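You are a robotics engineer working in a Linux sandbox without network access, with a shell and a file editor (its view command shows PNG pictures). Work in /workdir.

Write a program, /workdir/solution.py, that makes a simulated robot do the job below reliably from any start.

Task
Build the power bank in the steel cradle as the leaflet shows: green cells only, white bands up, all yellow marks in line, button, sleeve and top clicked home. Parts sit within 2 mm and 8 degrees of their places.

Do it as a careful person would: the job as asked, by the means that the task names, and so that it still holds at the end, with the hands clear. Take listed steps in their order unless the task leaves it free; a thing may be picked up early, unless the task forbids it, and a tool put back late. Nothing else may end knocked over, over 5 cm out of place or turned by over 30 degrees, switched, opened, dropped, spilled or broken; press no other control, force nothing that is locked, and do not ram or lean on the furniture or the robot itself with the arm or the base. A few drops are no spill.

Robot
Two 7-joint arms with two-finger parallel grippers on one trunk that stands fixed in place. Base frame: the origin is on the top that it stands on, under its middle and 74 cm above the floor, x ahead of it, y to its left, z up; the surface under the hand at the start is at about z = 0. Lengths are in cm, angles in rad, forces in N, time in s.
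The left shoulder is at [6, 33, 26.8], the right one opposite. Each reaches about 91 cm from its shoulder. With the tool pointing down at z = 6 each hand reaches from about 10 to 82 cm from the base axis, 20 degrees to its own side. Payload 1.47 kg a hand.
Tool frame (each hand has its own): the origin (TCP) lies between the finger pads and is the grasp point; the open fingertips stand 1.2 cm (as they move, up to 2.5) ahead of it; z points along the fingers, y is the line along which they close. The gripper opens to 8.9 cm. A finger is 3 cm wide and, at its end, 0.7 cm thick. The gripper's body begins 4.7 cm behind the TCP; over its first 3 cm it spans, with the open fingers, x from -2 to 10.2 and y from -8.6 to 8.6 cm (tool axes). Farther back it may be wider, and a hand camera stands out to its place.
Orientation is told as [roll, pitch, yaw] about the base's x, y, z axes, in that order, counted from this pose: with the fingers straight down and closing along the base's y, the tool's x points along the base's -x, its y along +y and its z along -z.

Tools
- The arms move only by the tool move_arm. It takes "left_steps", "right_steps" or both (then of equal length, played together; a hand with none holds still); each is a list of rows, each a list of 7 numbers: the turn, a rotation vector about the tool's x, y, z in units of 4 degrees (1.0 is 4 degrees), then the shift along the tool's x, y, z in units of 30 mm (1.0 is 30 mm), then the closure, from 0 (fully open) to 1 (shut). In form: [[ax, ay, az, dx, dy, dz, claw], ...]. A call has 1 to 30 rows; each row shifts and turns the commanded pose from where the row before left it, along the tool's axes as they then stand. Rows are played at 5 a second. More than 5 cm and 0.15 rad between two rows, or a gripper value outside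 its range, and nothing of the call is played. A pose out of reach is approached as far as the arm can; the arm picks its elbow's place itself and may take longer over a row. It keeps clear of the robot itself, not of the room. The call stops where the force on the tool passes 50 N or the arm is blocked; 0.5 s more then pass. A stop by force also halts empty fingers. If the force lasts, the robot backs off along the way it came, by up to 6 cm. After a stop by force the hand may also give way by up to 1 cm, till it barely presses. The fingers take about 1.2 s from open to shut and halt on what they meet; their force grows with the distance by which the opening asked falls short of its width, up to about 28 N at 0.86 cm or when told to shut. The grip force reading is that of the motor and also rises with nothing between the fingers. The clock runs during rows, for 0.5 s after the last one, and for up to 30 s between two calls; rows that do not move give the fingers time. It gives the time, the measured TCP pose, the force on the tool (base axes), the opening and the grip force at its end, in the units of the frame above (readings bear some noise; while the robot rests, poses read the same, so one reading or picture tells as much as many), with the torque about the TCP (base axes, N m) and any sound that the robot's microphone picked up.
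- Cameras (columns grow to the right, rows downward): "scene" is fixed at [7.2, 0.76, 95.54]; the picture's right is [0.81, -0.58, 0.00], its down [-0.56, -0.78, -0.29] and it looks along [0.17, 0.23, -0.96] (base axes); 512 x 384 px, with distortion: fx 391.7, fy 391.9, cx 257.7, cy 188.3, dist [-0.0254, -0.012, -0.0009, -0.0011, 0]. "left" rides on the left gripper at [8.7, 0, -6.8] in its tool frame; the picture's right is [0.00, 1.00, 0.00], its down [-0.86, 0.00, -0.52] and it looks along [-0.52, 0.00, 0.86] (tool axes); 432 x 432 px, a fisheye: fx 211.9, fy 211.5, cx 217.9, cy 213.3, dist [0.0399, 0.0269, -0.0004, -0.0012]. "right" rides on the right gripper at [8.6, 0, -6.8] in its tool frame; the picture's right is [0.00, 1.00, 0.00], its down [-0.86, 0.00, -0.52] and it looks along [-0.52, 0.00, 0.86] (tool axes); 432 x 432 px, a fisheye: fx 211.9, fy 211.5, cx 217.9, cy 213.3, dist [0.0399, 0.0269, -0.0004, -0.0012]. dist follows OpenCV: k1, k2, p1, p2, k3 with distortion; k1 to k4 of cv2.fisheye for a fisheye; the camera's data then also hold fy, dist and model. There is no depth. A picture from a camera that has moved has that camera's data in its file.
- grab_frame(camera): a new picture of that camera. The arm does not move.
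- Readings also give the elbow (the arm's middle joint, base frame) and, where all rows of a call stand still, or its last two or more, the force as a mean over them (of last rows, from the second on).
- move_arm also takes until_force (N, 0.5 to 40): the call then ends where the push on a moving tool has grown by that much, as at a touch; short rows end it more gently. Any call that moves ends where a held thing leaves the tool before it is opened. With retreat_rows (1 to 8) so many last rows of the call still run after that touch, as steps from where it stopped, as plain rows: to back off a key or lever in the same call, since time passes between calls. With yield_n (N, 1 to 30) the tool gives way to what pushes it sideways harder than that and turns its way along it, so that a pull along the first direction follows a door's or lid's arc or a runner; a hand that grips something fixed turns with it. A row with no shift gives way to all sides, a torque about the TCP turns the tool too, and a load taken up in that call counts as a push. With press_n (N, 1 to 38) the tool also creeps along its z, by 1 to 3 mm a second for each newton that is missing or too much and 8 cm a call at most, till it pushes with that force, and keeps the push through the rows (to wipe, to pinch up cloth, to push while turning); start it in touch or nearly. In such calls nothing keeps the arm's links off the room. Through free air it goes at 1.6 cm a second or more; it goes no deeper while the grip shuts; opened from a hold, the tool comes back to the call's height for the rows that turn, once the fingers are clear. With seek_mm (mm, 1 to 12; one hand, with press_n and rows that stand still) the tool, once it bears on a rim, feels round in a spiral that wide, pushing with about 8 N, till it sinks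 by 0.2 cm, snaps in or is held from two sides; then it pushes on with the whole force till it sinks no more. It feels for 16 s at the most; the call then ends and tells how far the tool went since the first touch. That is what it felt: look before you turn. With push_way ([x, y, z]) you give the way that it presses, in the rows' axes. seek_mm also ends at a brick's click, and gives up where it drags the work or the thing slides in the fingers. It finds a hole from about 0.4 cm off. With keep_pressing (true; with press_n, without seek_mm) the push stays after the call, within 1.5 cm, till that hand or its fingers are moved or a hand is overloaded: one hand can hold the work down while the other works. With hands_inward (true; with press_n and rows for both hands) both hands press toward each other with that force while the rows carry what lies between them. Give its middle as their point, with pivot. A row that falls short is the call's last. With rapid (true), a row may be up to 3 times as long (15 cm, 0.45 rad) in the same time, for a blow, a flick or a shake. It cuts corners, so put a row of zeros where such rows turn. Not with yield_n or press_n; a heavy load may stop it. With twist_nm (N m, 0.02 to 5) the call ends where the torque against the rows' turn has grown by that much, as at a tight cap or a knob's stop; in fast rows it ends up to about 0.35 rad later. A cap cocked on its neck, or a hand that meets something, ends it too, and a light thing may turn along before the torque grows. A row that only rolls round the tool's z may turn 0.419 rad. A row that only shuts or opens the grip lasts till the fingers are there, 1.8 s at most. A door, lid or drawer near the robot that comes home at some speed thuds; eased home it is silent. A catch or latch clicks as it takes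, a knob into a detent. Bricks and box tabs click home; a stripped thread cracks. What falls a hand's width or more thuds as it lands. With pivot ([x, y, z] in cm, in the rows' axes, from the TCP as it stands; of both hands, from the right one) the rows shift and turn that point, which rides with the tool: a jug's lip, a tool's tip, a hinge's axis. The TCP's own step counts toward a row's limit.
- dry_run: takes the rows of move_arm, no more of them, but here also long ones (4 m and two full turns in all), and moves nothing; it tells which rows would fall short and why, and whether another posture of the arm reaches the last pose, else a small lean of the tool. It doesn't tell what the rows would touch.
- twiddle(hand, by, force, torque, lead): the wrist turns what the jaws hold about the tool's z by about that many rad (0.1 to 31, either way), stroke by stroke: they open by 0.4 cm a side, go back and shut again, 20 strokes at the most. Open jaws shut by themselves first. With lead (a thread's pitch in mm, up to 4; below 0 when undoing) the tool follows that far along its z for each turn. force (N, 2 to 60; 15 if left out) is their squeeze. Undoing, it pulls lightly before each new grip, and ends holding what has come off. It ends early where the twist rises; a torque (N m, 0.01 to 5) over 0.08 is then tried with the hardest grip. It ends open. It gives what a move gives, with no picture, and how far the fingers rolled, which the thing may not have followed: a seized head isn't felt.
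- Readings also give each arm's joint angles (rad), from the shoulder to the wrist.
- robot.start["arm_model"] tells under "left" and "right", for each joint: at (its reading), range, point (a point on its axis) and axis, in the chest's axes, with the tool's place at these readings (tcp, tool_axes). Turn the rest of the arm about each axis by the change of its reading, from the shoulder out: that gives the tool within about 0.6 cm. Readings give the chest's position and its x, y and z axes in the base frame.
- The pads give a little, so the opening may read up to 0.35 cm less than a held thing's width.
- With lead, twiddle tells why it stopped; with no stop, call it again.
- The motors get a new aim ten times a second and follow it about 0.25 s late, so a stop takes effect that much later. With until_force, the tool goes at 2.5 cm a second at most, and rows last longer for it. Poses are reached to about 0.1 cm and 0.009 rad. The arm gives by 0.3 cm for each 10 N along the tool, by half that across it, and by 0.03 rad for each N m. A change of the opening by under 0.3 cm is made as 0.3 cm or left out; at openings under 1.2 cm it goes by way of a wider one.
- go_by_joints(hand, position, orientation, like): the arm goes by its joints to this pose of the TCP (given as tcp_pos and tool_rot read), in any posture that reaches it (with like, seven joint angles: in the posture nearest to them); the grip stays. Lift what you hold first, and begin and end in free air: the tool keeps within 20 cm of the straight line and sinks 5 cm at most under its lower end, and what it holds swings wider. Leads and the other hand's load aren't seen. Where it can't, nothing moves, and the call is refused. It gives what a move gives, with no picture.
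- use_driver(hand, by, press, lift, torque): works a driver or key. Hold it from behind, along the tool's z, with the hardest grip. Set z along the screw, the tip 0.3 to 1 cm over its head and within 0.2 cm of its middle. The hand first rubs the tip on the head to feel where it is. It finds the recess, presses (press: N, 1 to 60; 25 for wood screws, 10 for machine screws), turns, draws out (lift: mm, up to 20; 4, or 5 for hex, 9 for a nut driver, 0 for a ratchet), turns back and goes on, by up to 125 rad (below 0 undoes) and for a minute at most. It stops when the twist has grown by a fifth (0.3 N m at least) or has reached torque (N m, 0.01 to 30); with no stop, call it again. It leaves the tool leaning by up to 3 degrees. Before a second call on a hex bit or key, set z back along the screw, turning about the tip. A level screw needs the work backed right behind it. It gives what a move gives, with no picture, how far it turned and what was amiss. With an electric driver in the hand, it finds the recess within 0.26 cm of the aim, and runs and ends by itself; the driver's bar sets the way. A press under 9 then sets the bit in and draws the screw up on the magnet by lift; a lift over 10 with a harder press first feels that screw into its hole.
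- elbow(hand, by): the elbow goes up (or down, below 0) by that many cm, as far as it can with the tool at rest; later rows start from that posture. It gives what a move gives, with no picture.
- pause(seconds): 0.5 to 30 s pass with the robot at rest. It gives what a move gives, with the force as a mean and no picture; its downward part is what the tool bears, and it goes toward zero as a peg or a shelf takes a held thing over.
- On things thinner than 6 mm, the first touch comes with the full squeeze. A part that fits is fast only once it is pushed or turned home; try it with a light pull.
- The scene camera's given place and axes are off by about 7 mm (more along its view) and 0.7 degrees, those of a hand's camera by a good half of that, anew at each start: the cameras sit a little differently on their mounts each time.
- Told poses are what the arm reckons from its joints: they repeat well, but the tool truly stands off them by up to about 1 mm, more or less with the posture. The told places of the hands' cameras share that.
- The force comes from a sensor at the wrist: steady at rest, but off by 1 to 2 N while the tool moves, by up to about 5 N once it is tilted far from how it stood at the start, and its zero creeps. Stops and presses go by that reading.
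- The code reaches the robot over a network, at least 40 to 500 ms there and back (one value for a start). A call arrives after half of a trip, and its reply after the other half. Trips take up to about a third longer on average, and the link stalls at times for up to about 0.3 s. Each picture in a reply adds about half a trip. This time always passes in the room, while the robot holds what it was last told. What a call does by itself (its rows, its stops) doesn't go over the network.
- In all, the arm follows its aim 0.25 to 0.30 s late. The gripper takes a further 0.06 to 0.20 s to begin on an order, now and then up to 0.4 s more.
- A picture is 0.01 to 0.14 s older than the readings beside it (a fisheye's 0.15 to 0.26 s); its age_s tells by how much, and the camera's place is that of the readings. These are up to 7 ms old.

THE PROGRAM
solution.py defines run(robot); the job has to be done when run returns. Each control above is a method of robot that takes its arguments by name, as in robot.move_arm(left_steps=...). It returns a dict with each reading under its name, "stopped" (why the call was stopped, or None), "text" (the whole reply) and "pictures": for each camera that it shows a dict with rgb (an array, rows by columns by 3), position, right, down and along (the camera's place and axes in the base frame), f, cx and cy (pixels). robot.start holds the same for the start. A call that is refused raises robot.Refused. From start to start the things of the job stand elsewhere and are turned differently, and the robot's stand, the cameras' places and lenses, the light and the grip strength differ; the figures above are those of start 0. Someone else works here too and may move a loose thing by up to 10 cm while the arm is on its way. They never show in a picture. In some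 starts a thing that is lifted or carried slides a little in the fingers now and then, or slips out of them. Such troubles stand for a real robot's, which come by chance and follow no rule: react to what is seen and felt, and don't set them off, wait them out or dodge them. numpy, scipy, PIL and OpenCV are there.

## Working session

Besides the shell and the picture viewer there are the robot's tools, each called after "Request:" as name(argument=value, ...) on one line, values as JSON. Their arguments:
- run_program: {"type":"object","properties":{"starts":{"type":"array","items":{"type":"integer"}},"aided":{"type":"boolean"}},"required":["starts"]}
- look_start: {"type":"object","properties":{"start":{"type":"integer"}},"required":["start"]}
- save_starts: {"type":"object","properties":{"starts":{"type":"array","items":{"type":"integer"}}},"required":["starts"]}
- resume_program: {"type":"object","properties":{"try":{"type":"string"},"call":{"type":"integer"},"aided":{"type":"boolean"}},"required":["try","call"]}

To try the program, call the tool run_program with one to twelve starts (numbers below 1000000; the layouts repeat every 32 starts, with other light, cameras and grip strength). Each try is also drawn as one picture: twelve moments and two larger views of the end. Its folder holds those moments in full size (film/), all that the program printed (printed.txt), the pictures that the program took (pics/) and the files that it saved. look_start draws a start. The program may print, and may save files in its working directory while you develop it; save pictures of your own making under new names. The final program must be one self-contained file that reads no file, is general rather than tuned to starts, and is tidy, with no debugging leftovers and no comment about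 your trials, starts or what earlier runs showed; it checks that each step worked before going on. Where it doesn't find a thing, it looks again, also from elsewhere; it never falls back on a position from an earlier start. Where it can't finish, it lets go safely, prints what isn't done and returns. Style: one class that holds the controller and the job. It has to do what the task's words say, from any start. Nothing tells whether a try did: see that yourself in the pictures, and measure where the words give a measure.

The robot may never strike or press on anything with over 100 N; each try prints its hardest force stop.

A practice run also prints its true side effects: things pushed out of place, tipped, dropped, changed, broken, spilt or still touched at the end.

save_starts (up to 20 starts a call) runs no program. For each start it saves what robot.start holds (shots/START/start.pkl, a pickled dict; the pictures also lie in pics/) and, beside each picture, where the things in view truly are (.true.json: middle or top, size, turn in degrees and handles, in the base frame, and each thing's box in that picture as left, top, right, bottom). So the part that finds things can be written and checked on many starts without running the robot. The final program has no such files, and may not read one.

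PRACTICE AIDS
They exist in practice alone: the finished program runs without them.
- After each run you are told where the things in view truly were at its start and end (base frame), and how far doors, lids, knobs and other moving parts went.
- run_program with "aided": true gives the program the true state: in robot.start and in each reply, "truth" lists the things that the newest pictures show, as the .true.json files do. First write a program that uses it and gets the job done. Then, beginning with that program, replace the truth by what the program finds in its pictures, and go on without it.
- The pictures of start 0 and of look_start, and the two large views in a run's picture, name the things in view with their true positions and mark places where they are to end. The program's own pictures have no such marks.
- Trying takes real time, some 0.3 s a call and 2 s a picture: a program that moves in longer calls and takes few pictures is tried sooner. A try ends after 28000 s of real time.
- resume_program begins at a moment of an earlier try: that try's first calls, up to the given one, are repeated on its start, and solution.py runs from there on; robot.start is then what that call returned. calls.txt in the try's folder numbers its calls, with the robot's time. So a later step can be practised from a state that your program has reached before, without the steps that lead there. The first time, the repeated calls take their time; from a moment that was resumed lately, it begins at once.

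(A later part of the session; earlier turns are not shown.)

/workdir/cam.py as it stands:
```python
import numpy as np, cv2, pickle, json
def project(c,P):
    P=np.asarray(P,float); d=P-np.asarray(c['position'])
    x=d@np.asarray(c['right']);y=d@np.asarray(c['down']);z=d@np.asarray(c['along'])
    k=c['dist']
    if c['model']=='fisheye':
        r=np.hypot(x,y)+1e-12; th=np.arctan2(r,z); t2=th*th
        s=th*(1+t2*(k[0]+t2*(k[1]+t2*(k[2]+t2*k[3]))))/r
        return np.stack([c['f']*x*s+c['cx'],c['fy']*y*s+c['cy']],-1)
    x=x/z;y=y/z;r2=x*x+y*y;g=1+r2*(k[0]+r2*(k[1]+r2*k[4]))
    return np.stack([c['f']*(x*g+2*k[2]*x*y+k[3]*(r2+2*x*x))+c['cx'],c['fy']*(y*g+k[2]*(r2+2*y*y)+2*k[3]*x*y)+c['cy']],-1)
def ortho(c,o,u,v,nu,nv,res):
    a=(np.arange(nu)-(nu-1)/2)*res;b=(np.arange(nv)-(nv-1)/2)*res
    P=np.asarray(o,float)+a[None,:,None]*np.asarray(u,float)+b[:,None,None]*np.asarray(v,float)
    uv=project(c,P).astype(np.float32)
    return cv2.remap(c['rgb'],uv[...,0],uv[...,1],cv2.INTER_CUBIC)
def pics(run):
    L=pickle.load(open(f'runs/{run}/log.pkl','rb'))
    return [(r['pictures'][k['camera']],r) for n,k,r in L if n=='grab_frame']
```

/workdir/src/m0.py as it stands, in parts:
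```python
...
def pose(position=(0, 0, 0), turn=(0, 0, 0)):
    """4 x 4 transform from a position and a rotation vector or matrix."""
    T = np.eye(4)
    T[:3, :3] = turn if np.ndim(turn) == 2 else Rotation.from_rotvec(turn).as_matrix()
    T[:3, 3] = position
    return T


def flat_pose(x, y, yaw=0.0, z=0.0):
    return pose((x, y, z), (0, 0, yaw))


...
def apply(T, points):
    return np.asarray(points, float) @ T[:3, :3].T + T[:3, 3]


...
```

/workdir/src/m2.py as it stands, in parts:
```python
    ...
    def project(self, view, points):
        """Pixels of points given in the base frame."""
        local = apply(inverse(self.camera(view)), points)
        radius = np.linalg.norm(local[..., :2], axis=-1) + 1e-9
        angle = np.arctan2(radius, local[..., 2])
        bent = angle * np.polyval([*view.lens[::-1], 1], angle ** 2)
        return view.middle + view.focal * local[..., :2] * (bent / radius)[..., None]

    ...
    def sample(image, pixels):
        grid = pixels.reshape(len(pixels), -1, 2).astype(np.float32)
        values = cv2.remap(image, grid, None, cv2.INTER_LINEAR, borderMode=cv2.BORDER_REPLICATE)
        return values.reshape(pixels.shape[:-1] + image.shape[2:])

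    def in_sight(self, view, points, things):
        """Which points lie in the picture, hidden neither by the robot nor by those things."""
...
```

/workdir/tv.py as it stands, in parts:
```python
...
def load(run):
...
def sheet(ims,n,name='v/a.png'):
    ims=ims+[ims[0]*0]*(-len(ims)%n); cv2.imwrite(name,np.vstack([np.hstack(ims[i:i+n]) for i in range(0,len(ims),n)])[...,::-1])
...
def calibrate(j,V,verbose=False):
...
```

View /workdir/v/a.png

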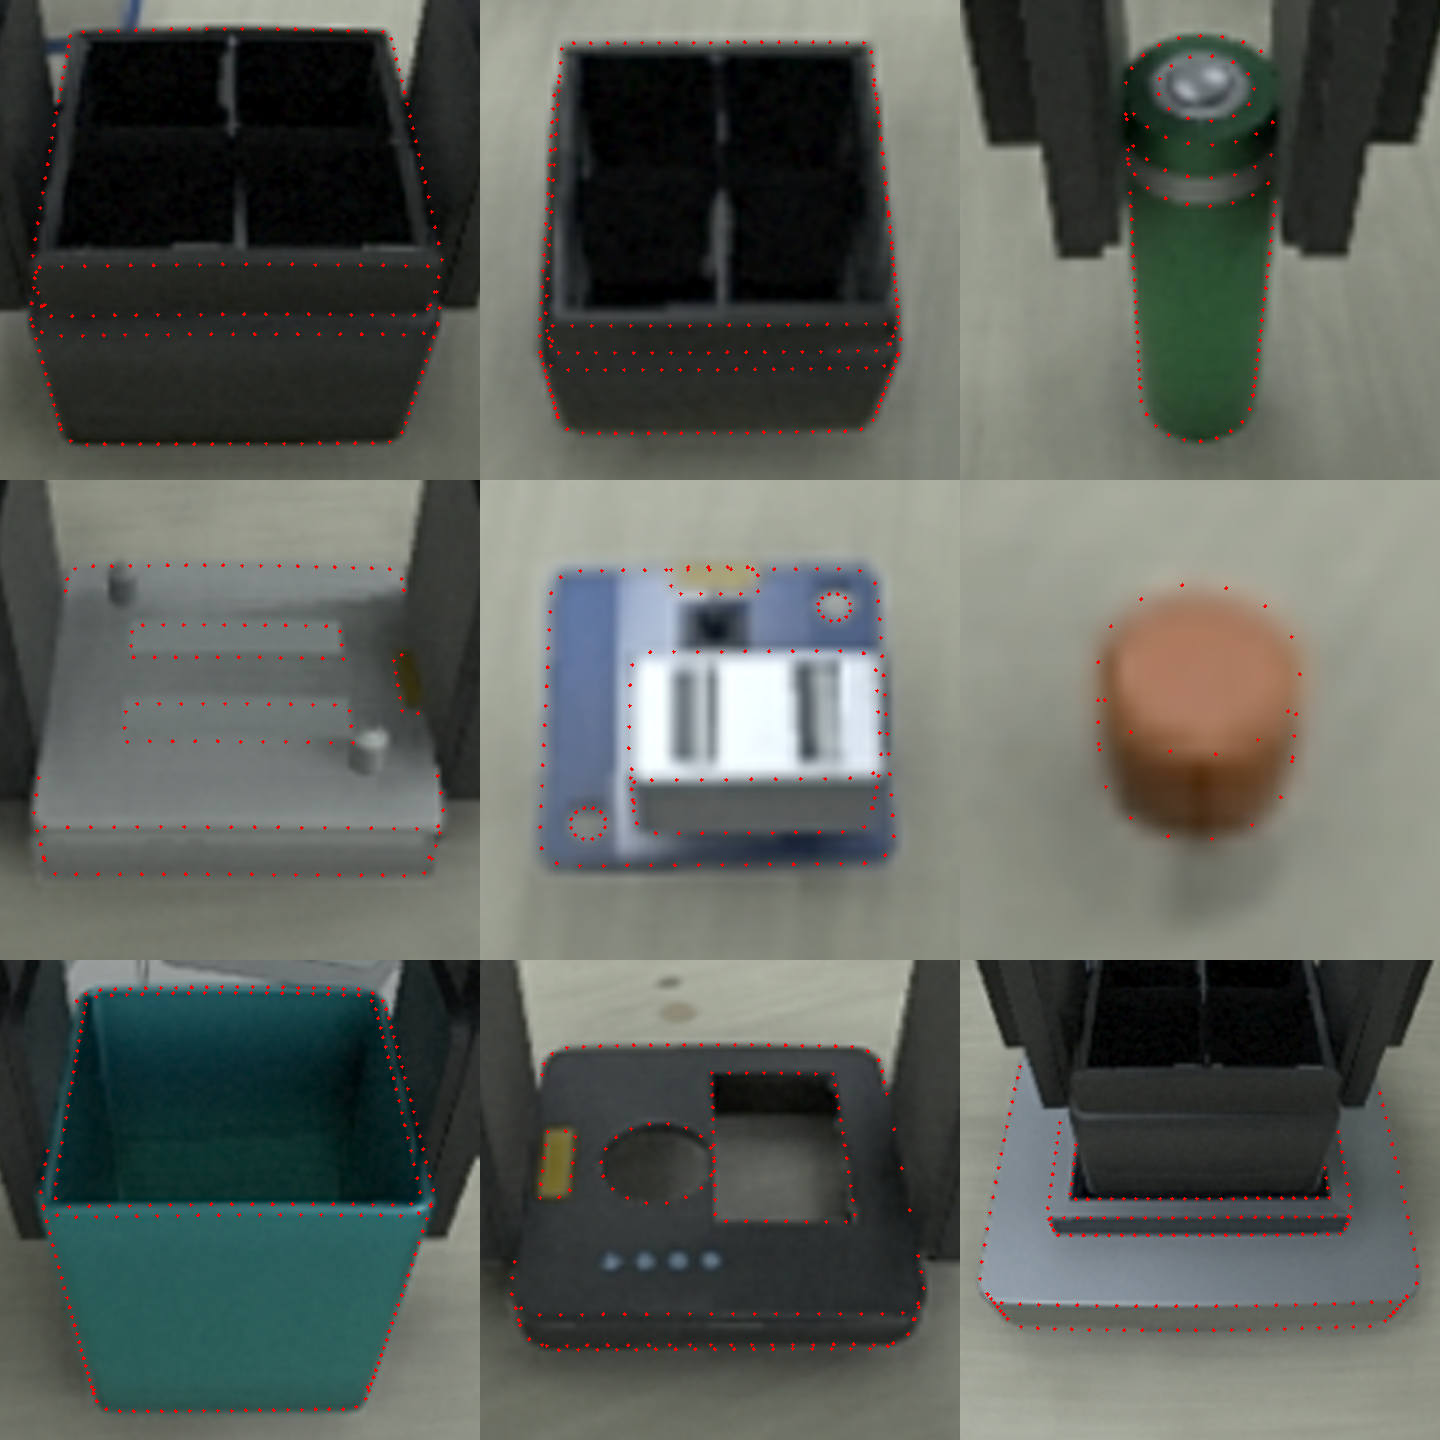

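```bash
cd /workdir && cat > geo.py <<'EOF'
GEO=dict(
 cradle=dict(solids=[[0,0,0,1.6,4.76,4.76,.75],[0,0,1.6,2.45,3.16,3.16,0.1]],lines=[[0,0,2.45,2.45,2.7,2.7,0]],mark=[0,-4,1.6,1.6,.7,.3,0]),
 shell=dict(solids=[[0,0,0,2.55,2.47,2.47,.38],[0,0,2.55,3.55,2.27,2.27,0.05]],lines=[],mark=[0,-2.5,1.1,2.15,.5,.02,0]),
 cell=dict(solids=[[0,0,0,6.4,.88,.88,.88]],lines=[[0,0,6.4,6.4,.52,.52,.52]],mark=[0,0,5.43,5.89,.89,.89,.89]),
 cap=dict(solids=[[0,0,0,.9,2.23,2.23,.2]],lines=[[.7,0,.9,.9,.3,1.3,0],[-.7,0,.9,.9,.3,1.3,0]],mark=[0,-2.08,.9,.9,.5,.15,0]),
 board=dict(solids=[[0,0,0,.14,1.9,1.9,.3],[-.4,.85,.2,1.5,1.28,.76,.2]],lines=[[1.4,1.4,.14,.14,.2,.2,.2],[-1.4,-1.4,.14,.14,.2,.2,.2]],mark=[0,-1.74,.14,.14,.5,.18,0]),
 button=dict(solids=[[0,0,0,1.02,.59,.59,.59]],lines=[],mark=None),
 sleeve=dict(solids=[[0,0,0,5.32,2.5,2.5,.44]],lines=[[0,0,5.32,5.32,2.33,2.33,.28]],mark=None),
 top=dict(solids=[[0,0,.45,1.08,2.5,2.5,.44],[0,0,0,.45,2.29,2.29,.2]],lines=[[-.4,.86,1.08,1.08,1.45,.89,0],[0,-.78,1.08,1.08,.75,.75,.75]],mark=[0,-2.1,1.08,1.08,.62,.2,0]))
EOF
cat > tcol.py <<'EOF'
from tv import *
runs=['012_start103','012_start107','012_start111','012_start112','012_start115','012_start122','012_start121','012_start118','010_start110']
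C=flat_pose(56.29,31.38,np.radians(-135)); S={}; ims=[]
rng=np.random.default_rng(0)
for r in runs:
    j,V=load(r); V=V[:30]+[v for v in V[30:] if v.tag.endswith('pre')]; calibrate(j,V[:7])
    for v in V:
        if not v.tag.endswith(('survey','pre')): continue
        G=apply(C,np.c_[rng.uniform(-26,15,600),rng.uniform(-32,13,600),np.zeros(600)]); G=G[j.in_sight(v,G,v.things)]
        px=j.sample(v.rgb,j.project(v,G)); t0=np.median(px,0)
        def feat(c):
            x=np.log((c+8)/(t0+8)); return np.stack([x.mean(-1),x[...,0]-x[...,1],x[...,2]-x[...,1]],-1)
        S.setdefault('table',[]).append(feat(px))
        if v is V[0]:
            print(r,t0); F=feat(v.rgb); ims+= [v.raw,np.clip(np.stack([128+300*F[...,1],128+100*F[...,0],128+400*F[...,2]],-1),0,255).astype(np.uint8)]
        for t in v.things:
            if t.pose[2,3]>.05 or t.tilt: continue
            oth=[o for o in v.things if o is not t]; s=t.kind.solids[0]
            P=apply(t.pose,s.middle+rng.uniform(-.65,.65,(60,3))*s.half); P=P[j.in_sight(v,P,oth)]
            if len(P): S.setdefault(t.kind.name,[]).append(feat(j.sample(v.rgb,j.project(v,P))))
            for m in t.kind.marks:
                P=apply(t.pose,m.middle[None] if t.kind.name!='cell' else np.c_[m.outline,np.full(len(m.outline),5.66)]); P=P[j.in_sight(v,P,v.things)]
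                if len(P): S.setdefault(t.kind.name+' mark',[]).append(feat(j.sample(v.rgb,j.project(v,P))))
for k,x in sorted(S.items()):
    x=np.vstack(x); z=x[:,1]+1j*(x[:,2]-.1); q=[2,10,50,90,98]
    ang=np.degrees(np.angle(z/np.median(z.real)/1 if 0 else z))%360
    print('%-12s'%k,'L',np.percentile(x[:,0],q),'a',np.percentile(x[:,1],q),'b',np.percentile(x[:,2],q),'hue',np.percentile(ang,q).astype(int))
sheet(ims[:12],4)
EOF
time python3 tcol.py
```

```text
012_start103 [123.77 119.87  98.03]
012_start107 [128.19 126.62 104.97]
012_start111 [128.22 133.14 116.1 ]
012_start112 [127.8  120.03  96.83]
012_start115 [116.26 111.62  84.59]
012_start122 [153.58 147.96 127.63]
012_start121 [150.73 141.62 113.47]
012_start118 [142.54 142.03 119.9 ]
010_start110 [144.83 136.66 109.05]
board        L [-1.54 -1.27 -0.66  0.07  0.4 ] a [-0.6  -0.49 -0.15 -0.03 -0.01] b [0.06 0.14 0.39 0.69 0.74] hue [110 114 124 141 257]
board mark   L [-0.56 -0.43 -0.23 -0.04 -0.  ] a [0.   0.02 0.06 0.08 0.09] b [-0.27 -0.2  -0.11  0.04  0.08] hue [270 280 285 294 309]
button       L [-1.24 -0.99 -0.53 -0.29 -0.19] a [0.29 0.4  0.51 0.57 0.6 ] b [-0.55 -0.48 -0.36 -0.2  -0.15] hue [311 313 317 323 329]
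cap          L [-0.24 -0.11  0.11  0.25  0.38] a [-0.05 -0.05 -0.04 -0.03 -0.02] b [0.09 0.11 0.12 0.14 0.17] hue [120 131 150 172 208]
cap mark     L [-0.28 -0.19 -0.01  0.1   0.19] a [-0.    0.01  0.04  0.08  0.1 ] b [-0.39 -0.26 -0.1   0.01  0.03] hue [268 275 281 283 285]
cell         L [-1.11 -1.02 -0.81 -0.36 -0.02] a [-0.79 -0.73 -0.61 -0.24 -0.09] b [-0.43 -0.41 -0.36 -0.08  0.06] hue [196 211 216 221 227]
cell mark    L [-0.67 -0.49 -0.27 -0.03  0.09] a [-0.44 -0.29 -0.18 -0.08 -0.01] b [-0.24 -0.15 -0.05  0.    0.04] hue [203 210 222 238 265]
cradle       L [-1.22 -0.91 -0.44  0.    0.24] a [-0.11 -0.09 -0.08 -0.06 -0.03] b [0.08 0.15 0.18 0.2  0.22] hue [119 123 134 151 199]
cradle mark  L [-0.46 -0.35 -0.17 -0.06 -0.01] a [0.09 0.1  0.12 0.15 0.16] b [-0.89 -0.76 -0.52 -0.36 -0.29] hue [278 279 280 282 284]
shell        L [-2.77 -2.63 -1.98 -1.22 -1.01] a [-0.14 -0.09 -0.04  0.02  0.07] b [-0.    0.06  0.14  0.22  0.27] hue [ 48  85 135 226 280]
shell mark   L [-1.48 -1.16 -0.75 -0.52 -0.46] a [-0.    0.01  0.08  0.16  0.17] b [-1.04 -0.93 -0.27 -0.06  0.01] hue [269 272 280 283 290]
sleeve       L [-2.03 -1.67 -0.96 -0.74 -0.6 ] a [-1.12 -0.98 -0.88 -0.01  0.01] b [-0.04  0.01  0.11  0.18  0.23] hue [172 174 179 258 275]
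table        L [-0.45 -0.19  0.    0.12  0.19] a [-0.03 -0.01 -0.    0.01  0.01] b [-0.03 -0.01  0.    0.02  0.04] hue [248 264 269 274 277]
top          L [-1.96 -1.44 -0.91 -0.53 -0.35] a [-0.1  -0.06 -0.02  0.01  0.05] b [-0.09  0.02  0.09  0.18  0.22] hue [103 118 210 275 294]
top mark     L [-0.65 -0.47 -0.27 -0.09 -0.03] a [0.06 0.07 0.11 0.13 0.15] b [-0.71 -0.63 -0.46 -0.21 -0.12] hue [278 279 280 283 290]
real	0m54.436s
user	0m53.171s
sys	0m1.188s
```

View /workdir/v/a.png

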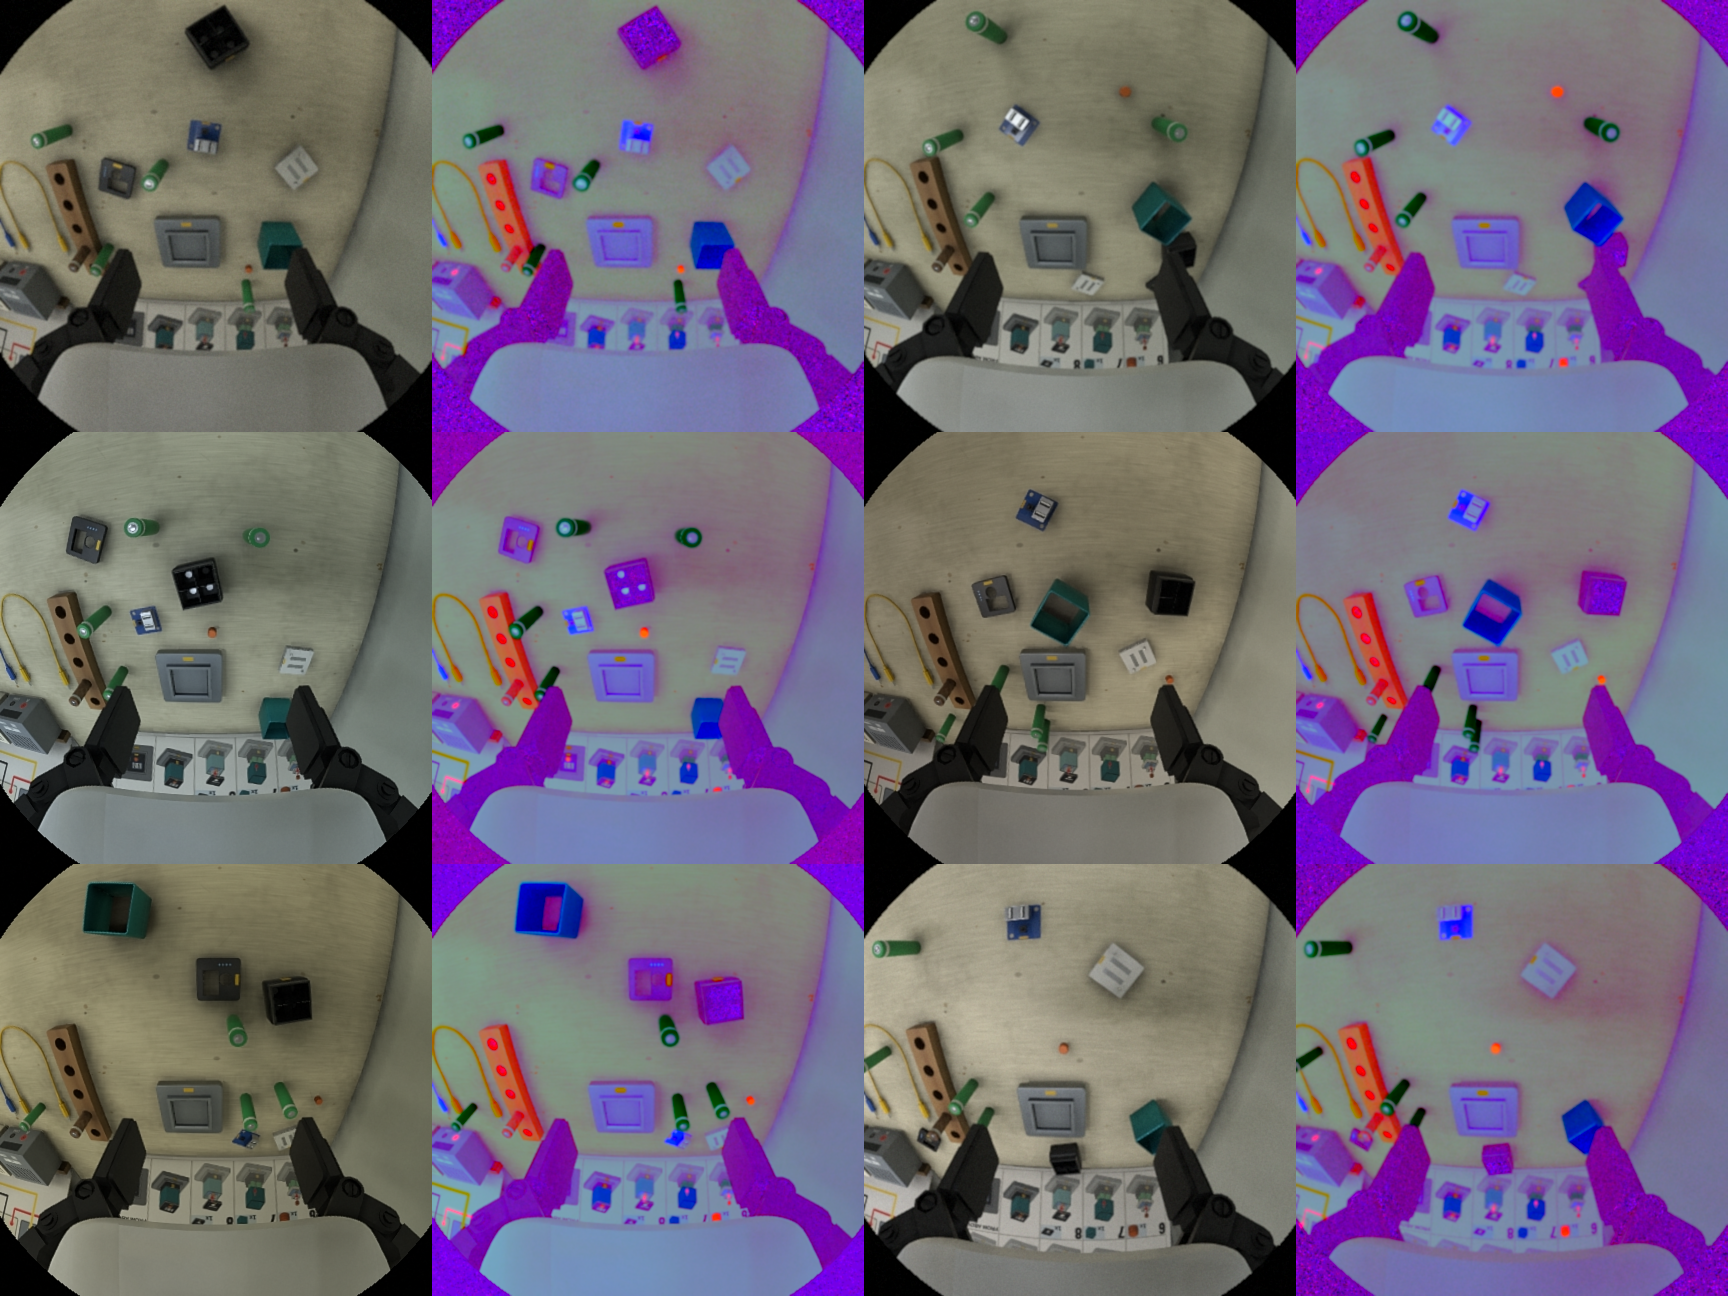

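```bash
cd /workdir && python3 - <<'EOF'
import pickle,cv2,numpy as np
from cam import project
ims=[]
for run,name in (('012_start112','orange button'),('012_start107','green cell'),('012_start121','green cell')):
    P=pickle.load(open(f'runs/{run}/pics.pkl','rb')); c=[]
    for p in P:
        for t in p[4]:
            if t['name']==name and t['tilt']>60:
                u,v=project(p[1],t['centre']).astype(int); d=np.linalg.norm(np.subtract(t['centre'],p[1]['position']))
                if 40<u<390 and 40<v<300: c.append((d,u,v,p[1]['rgb']))
    c.sort(key=lambda x:x[0]); print([round(x[0]) for x in c])
    for d,u,v,im in c[:8:2]:
        h=16 if 'button' in name else 40
        ims.append(cv2.resize(im[v-h:v+h,u-h:u+h],(300,300),interpolation=cv2.INTER_CUBIC))
ims+=[ims[0]*0]*(-len(ims)%4)
cv2.imwrite('v/a.png',np.vstack([np.hstack(ims[i:i+4]) for i in range(0,len(ims),4)])[...,::-1])
EOF
```

```text
[20, 23, 24, 24, 25, 25, 29, 29, 31, 34]
[11, 15, 17, 21, 23, 25, 28, 30, 31, 31, 32]
[10, 11, 14, 16, 17, 18, 21, 22, 22, 23, 24, 24, 24, 26, 26, 26, 26, 26, 27, 27, 27, 27, 28, 28, 28, 28, 29, 29, 29, 30, 30, 31, 31, 31, 31, 32, 32, 32, 32, 33, 36, 37]
```

View /workdir/v/a.png

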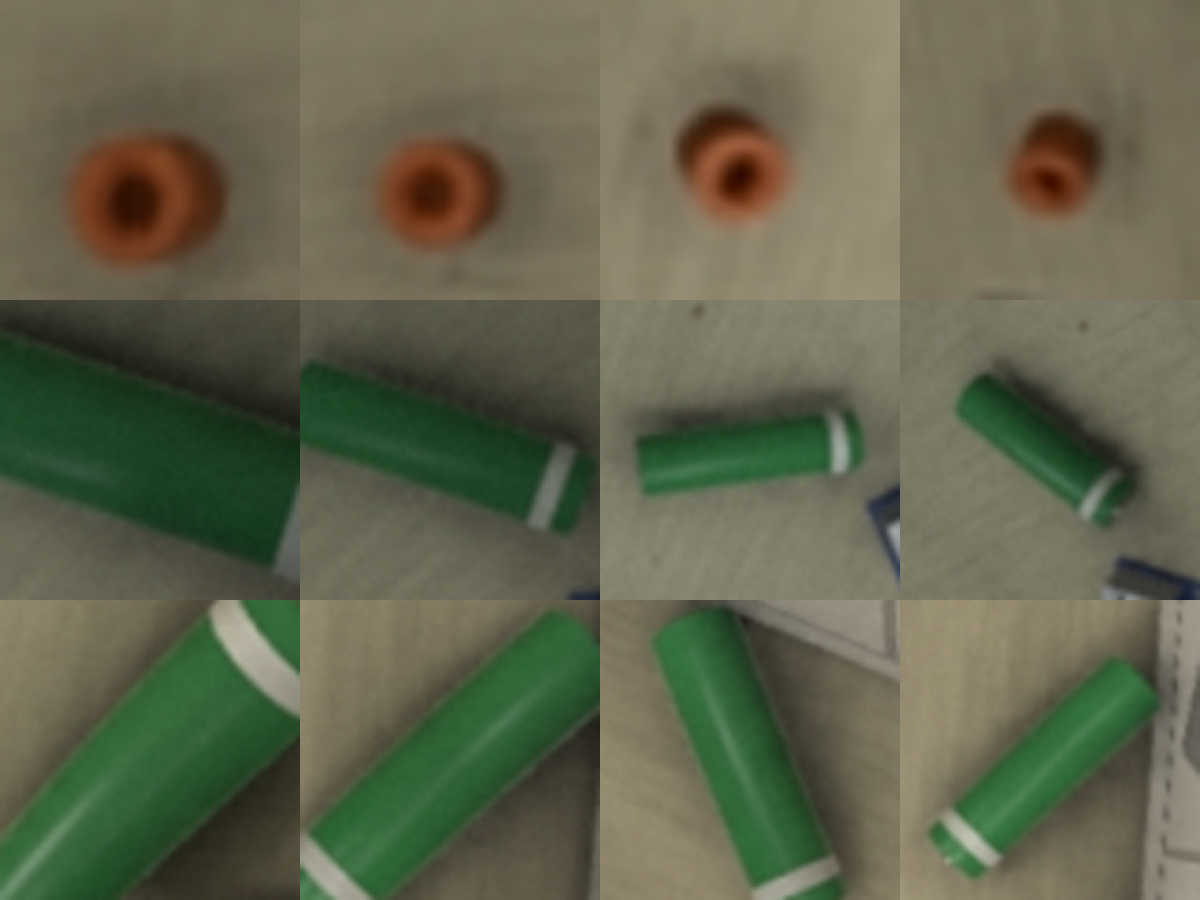

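```bash
cd /workdir && ls && wc -l src/*.py *.py && cat src/m0.py src/m0b.py
```

```text
G.pkl
body.py
cam.py
ev.py
geo.py
kin.py
lay.py
lib.py
mk_test.py
mont.py
ov.py
pics
runs
shots
solution.py
src
start0
t_reach.py
t_self.py
tcol.py
tgeo.py
tv.py
v
x1.py
x2.py
x3.py
x4.py
x5.py
   79 src/m0.py
   28 src/m0b.py
  317 src/m1.py
  170 src/m2.py
    8 body.py
   19 cam.py
   22 ev.py
    9 geo.py
   31 kin.py
   31 lay.py
   35 lib.py
    4 mk_test.py
   14 mont.py
   25 ov.py
  424 solution.py
   53 t_reach.py
   27 t_self.py
   28 tcol.py
   70 tgeo.py
   61 tv.py
   40 x1.py
   61 x2.py
  132 x3.py
   25 x4.py
   15 x5.py
 1728 total
import itertools
from types import SimpleNamespace as Record

import cv2
import numpy as np
from scipy.spatial.transform import Rotation

UP = np.array([0.0, 0.0, 1.0])
TOOL_DOWN = np.diag([-1.0, 1.0, -1.0])
FULL_OPENING = 8.88

# Capsules of the left arm standing upright (link, from, to, radius); the right arm mirrors it.
ARM_CAPSULES = [
    (0, (0, 0, 3), (0, 0, 26.8), 5.0), (1, (0, 0, 26.8), (0, -6, 26.8), 4.8),
    (2, (0, -8, 26.8), (0, -8, 36.5), 4.7), (2, (0, -8, 36.5), (0, 0, 36.5), 4.7),
    (2, (0, 0, 36.5), (0, 0, 44), 4.7), (3, (0, 0, 45), (5.25, -3, 56.1), 4.5),
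    (3, (5.25, -3, 56.1), (5.25, 5, 56.1), 4.4), (4, (5.25, 7.5, 56.1), (-2.5, 7.5, 64), 4.3),
    (4, (-2.5, 7.5, 64), (-2.5, 0, 64), 4.3), (4, (-2.5, 0, 64), (-2.5, 0, 71), 4.2),
    (5, (-2.5, 0, 72), (-2.5, 0, 76), 4.0), (5, (-2.5, 0, 76), (-2.5, 6, 85), 3.2),
    (5, (-2.5, 6, 85), (-2.5, 6, 90.4), 3.6), (6, (-2.5, 4.5, 90.4), (-2.5, -2, 90.4), 4.2),
    (6, (-2.5, -2, 90.4), (-10.1, 0, 88.5), 4.2), (6, (-10.1, 0, 88.5), (-10.1, 0, 101), 4.0)]
MAST_CAPSULES = [((0, 0, 2), (0, 0, 8), 7.5), ((1, 0, 8), (1, 0, 95), 4.0)]


def pose(position=(0, 0, 0), turn=(0, 0, 0)):
    """4 x 4 transform from a position and a rotation vector or matrix."""
    T = np.eye(4)
    T[:3, :3] = turn if np.ndim(turn) == 2 else Rotation.from_rotvec(turn).as_matrix()
    T[:3, 3] = position
    return T


def flat_pose(x, y, yaw=0.0, z=0.0):
    return pose((x, y, z), (0, 0, yaw))


def inverse(T):
    return pose(-T[:3, :3].T @ T[:3, 3], T[:3, :3].T)


def apply(T, points):
    return np.asarray(points, float) @ T[:3, :3].T + T[:3, 3]


def turn_between(A, B):
    """Rotation vector that takes pose A's axes to B's, in A's axes."""
    return Rotation.from_matrix(A[:3, :3].T @ B[:3, :3]).as_rotvec()


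def yaw_of(T):
    return np.arctan2(T[1, 0], T[0, 0])


def wrap(angle):
    return (angle + np.pi) % (2 * np.pi) - np.pi


def spin(axis, angles):
    """Rotation matrices about one axis for an array of angles."""
    K = np.cross(np.eye(3), axis)
    a = np.asarray(angles)[..., None, None]
    return np.eye(3) + np.sin(a) * K + (1 - np.cos(a)) * (K @ K)


def beads(start, end, radius):
    """A capsule as a row of spheres [x, y, z, radius]."""
    count = int(np.linalg.norm(np.subtract(end, start)) / (0.8 * radius)) + 2
    return np.column_stack([np.linspace(start, end, count), np.full(count, radius)])


def tip_ahead(opening):
    """How far the fingertips stand ahead of the TCP; the fingers swing on 5.5 cm links."""
    return np.sqrt(5.5 ** 2 - (opening / 2 - 0.9) ** 2) - 2.94


class Setback(Exception):
    """A step did not work out; the message says what was seen or felt."""




def prism(x, y, low, high, half_x, half_y=None, corner=0.0):
    """An upright solid whose outline is a rounded rectangle, with points along that outline."""
    half = np.array([half_x, half_y or half_x])
    angles = np.concatenate([np.linspace(0, np.pi / 2, 10) + k * np.pi / 2 for k in range(4)])
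    quarter = np.repeat([(1, 1), (-1, 1), (-1, -1), (1, -1)], 10, axis=0)
    ring = (x, y) + quarter * (half - corner) + corner * np.c_[np.cos(angles), np.sin(angles)]
    closed = np.vstack([ring, ring[:1]])
    run = np.r_[0, np.cumsum(np.linalg.norm(np.diff(closed, axis=0), axis=1))]
    count = int(np.clip(run[-1] / 0.25, 12, 90))
    spots = (np.arange(count) + 0.5) * run[-1] / count
    outline, ahead = (np.column_stack([np.interp(s, run, axis) for axis in closed.T])
                      for s in (spots, spots + 0.01))
    sides = np.c_[np.cos(np.arange(16) * np.pi / 8), np.sin(np.arange(16) * np.pi / 8)]
    return Record(middle=np.array([x, y, (low + high) / 2]), half=np.r_[half, (high - low) / 2],
                  low=low, high=high, ring=ring, outline=outline, along=(ahead - outline) / 0.01,
                  normals=np.vstack([np.c_[sides, np.zeros(16)], UP, -UP]),
                  limits=np.r_[(sides @ ring.T).max(1), high, -low])


def disc(x, y, low, high, radius):
    return prism(x, y, low, high, radius, corner=radius)


def flat(x, y, z, half_x, half_y=None, corner=0.0):
    """An outline drawn on a level face."""
    return prism(x, y, z, z, half_x, half_y, corner)
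```

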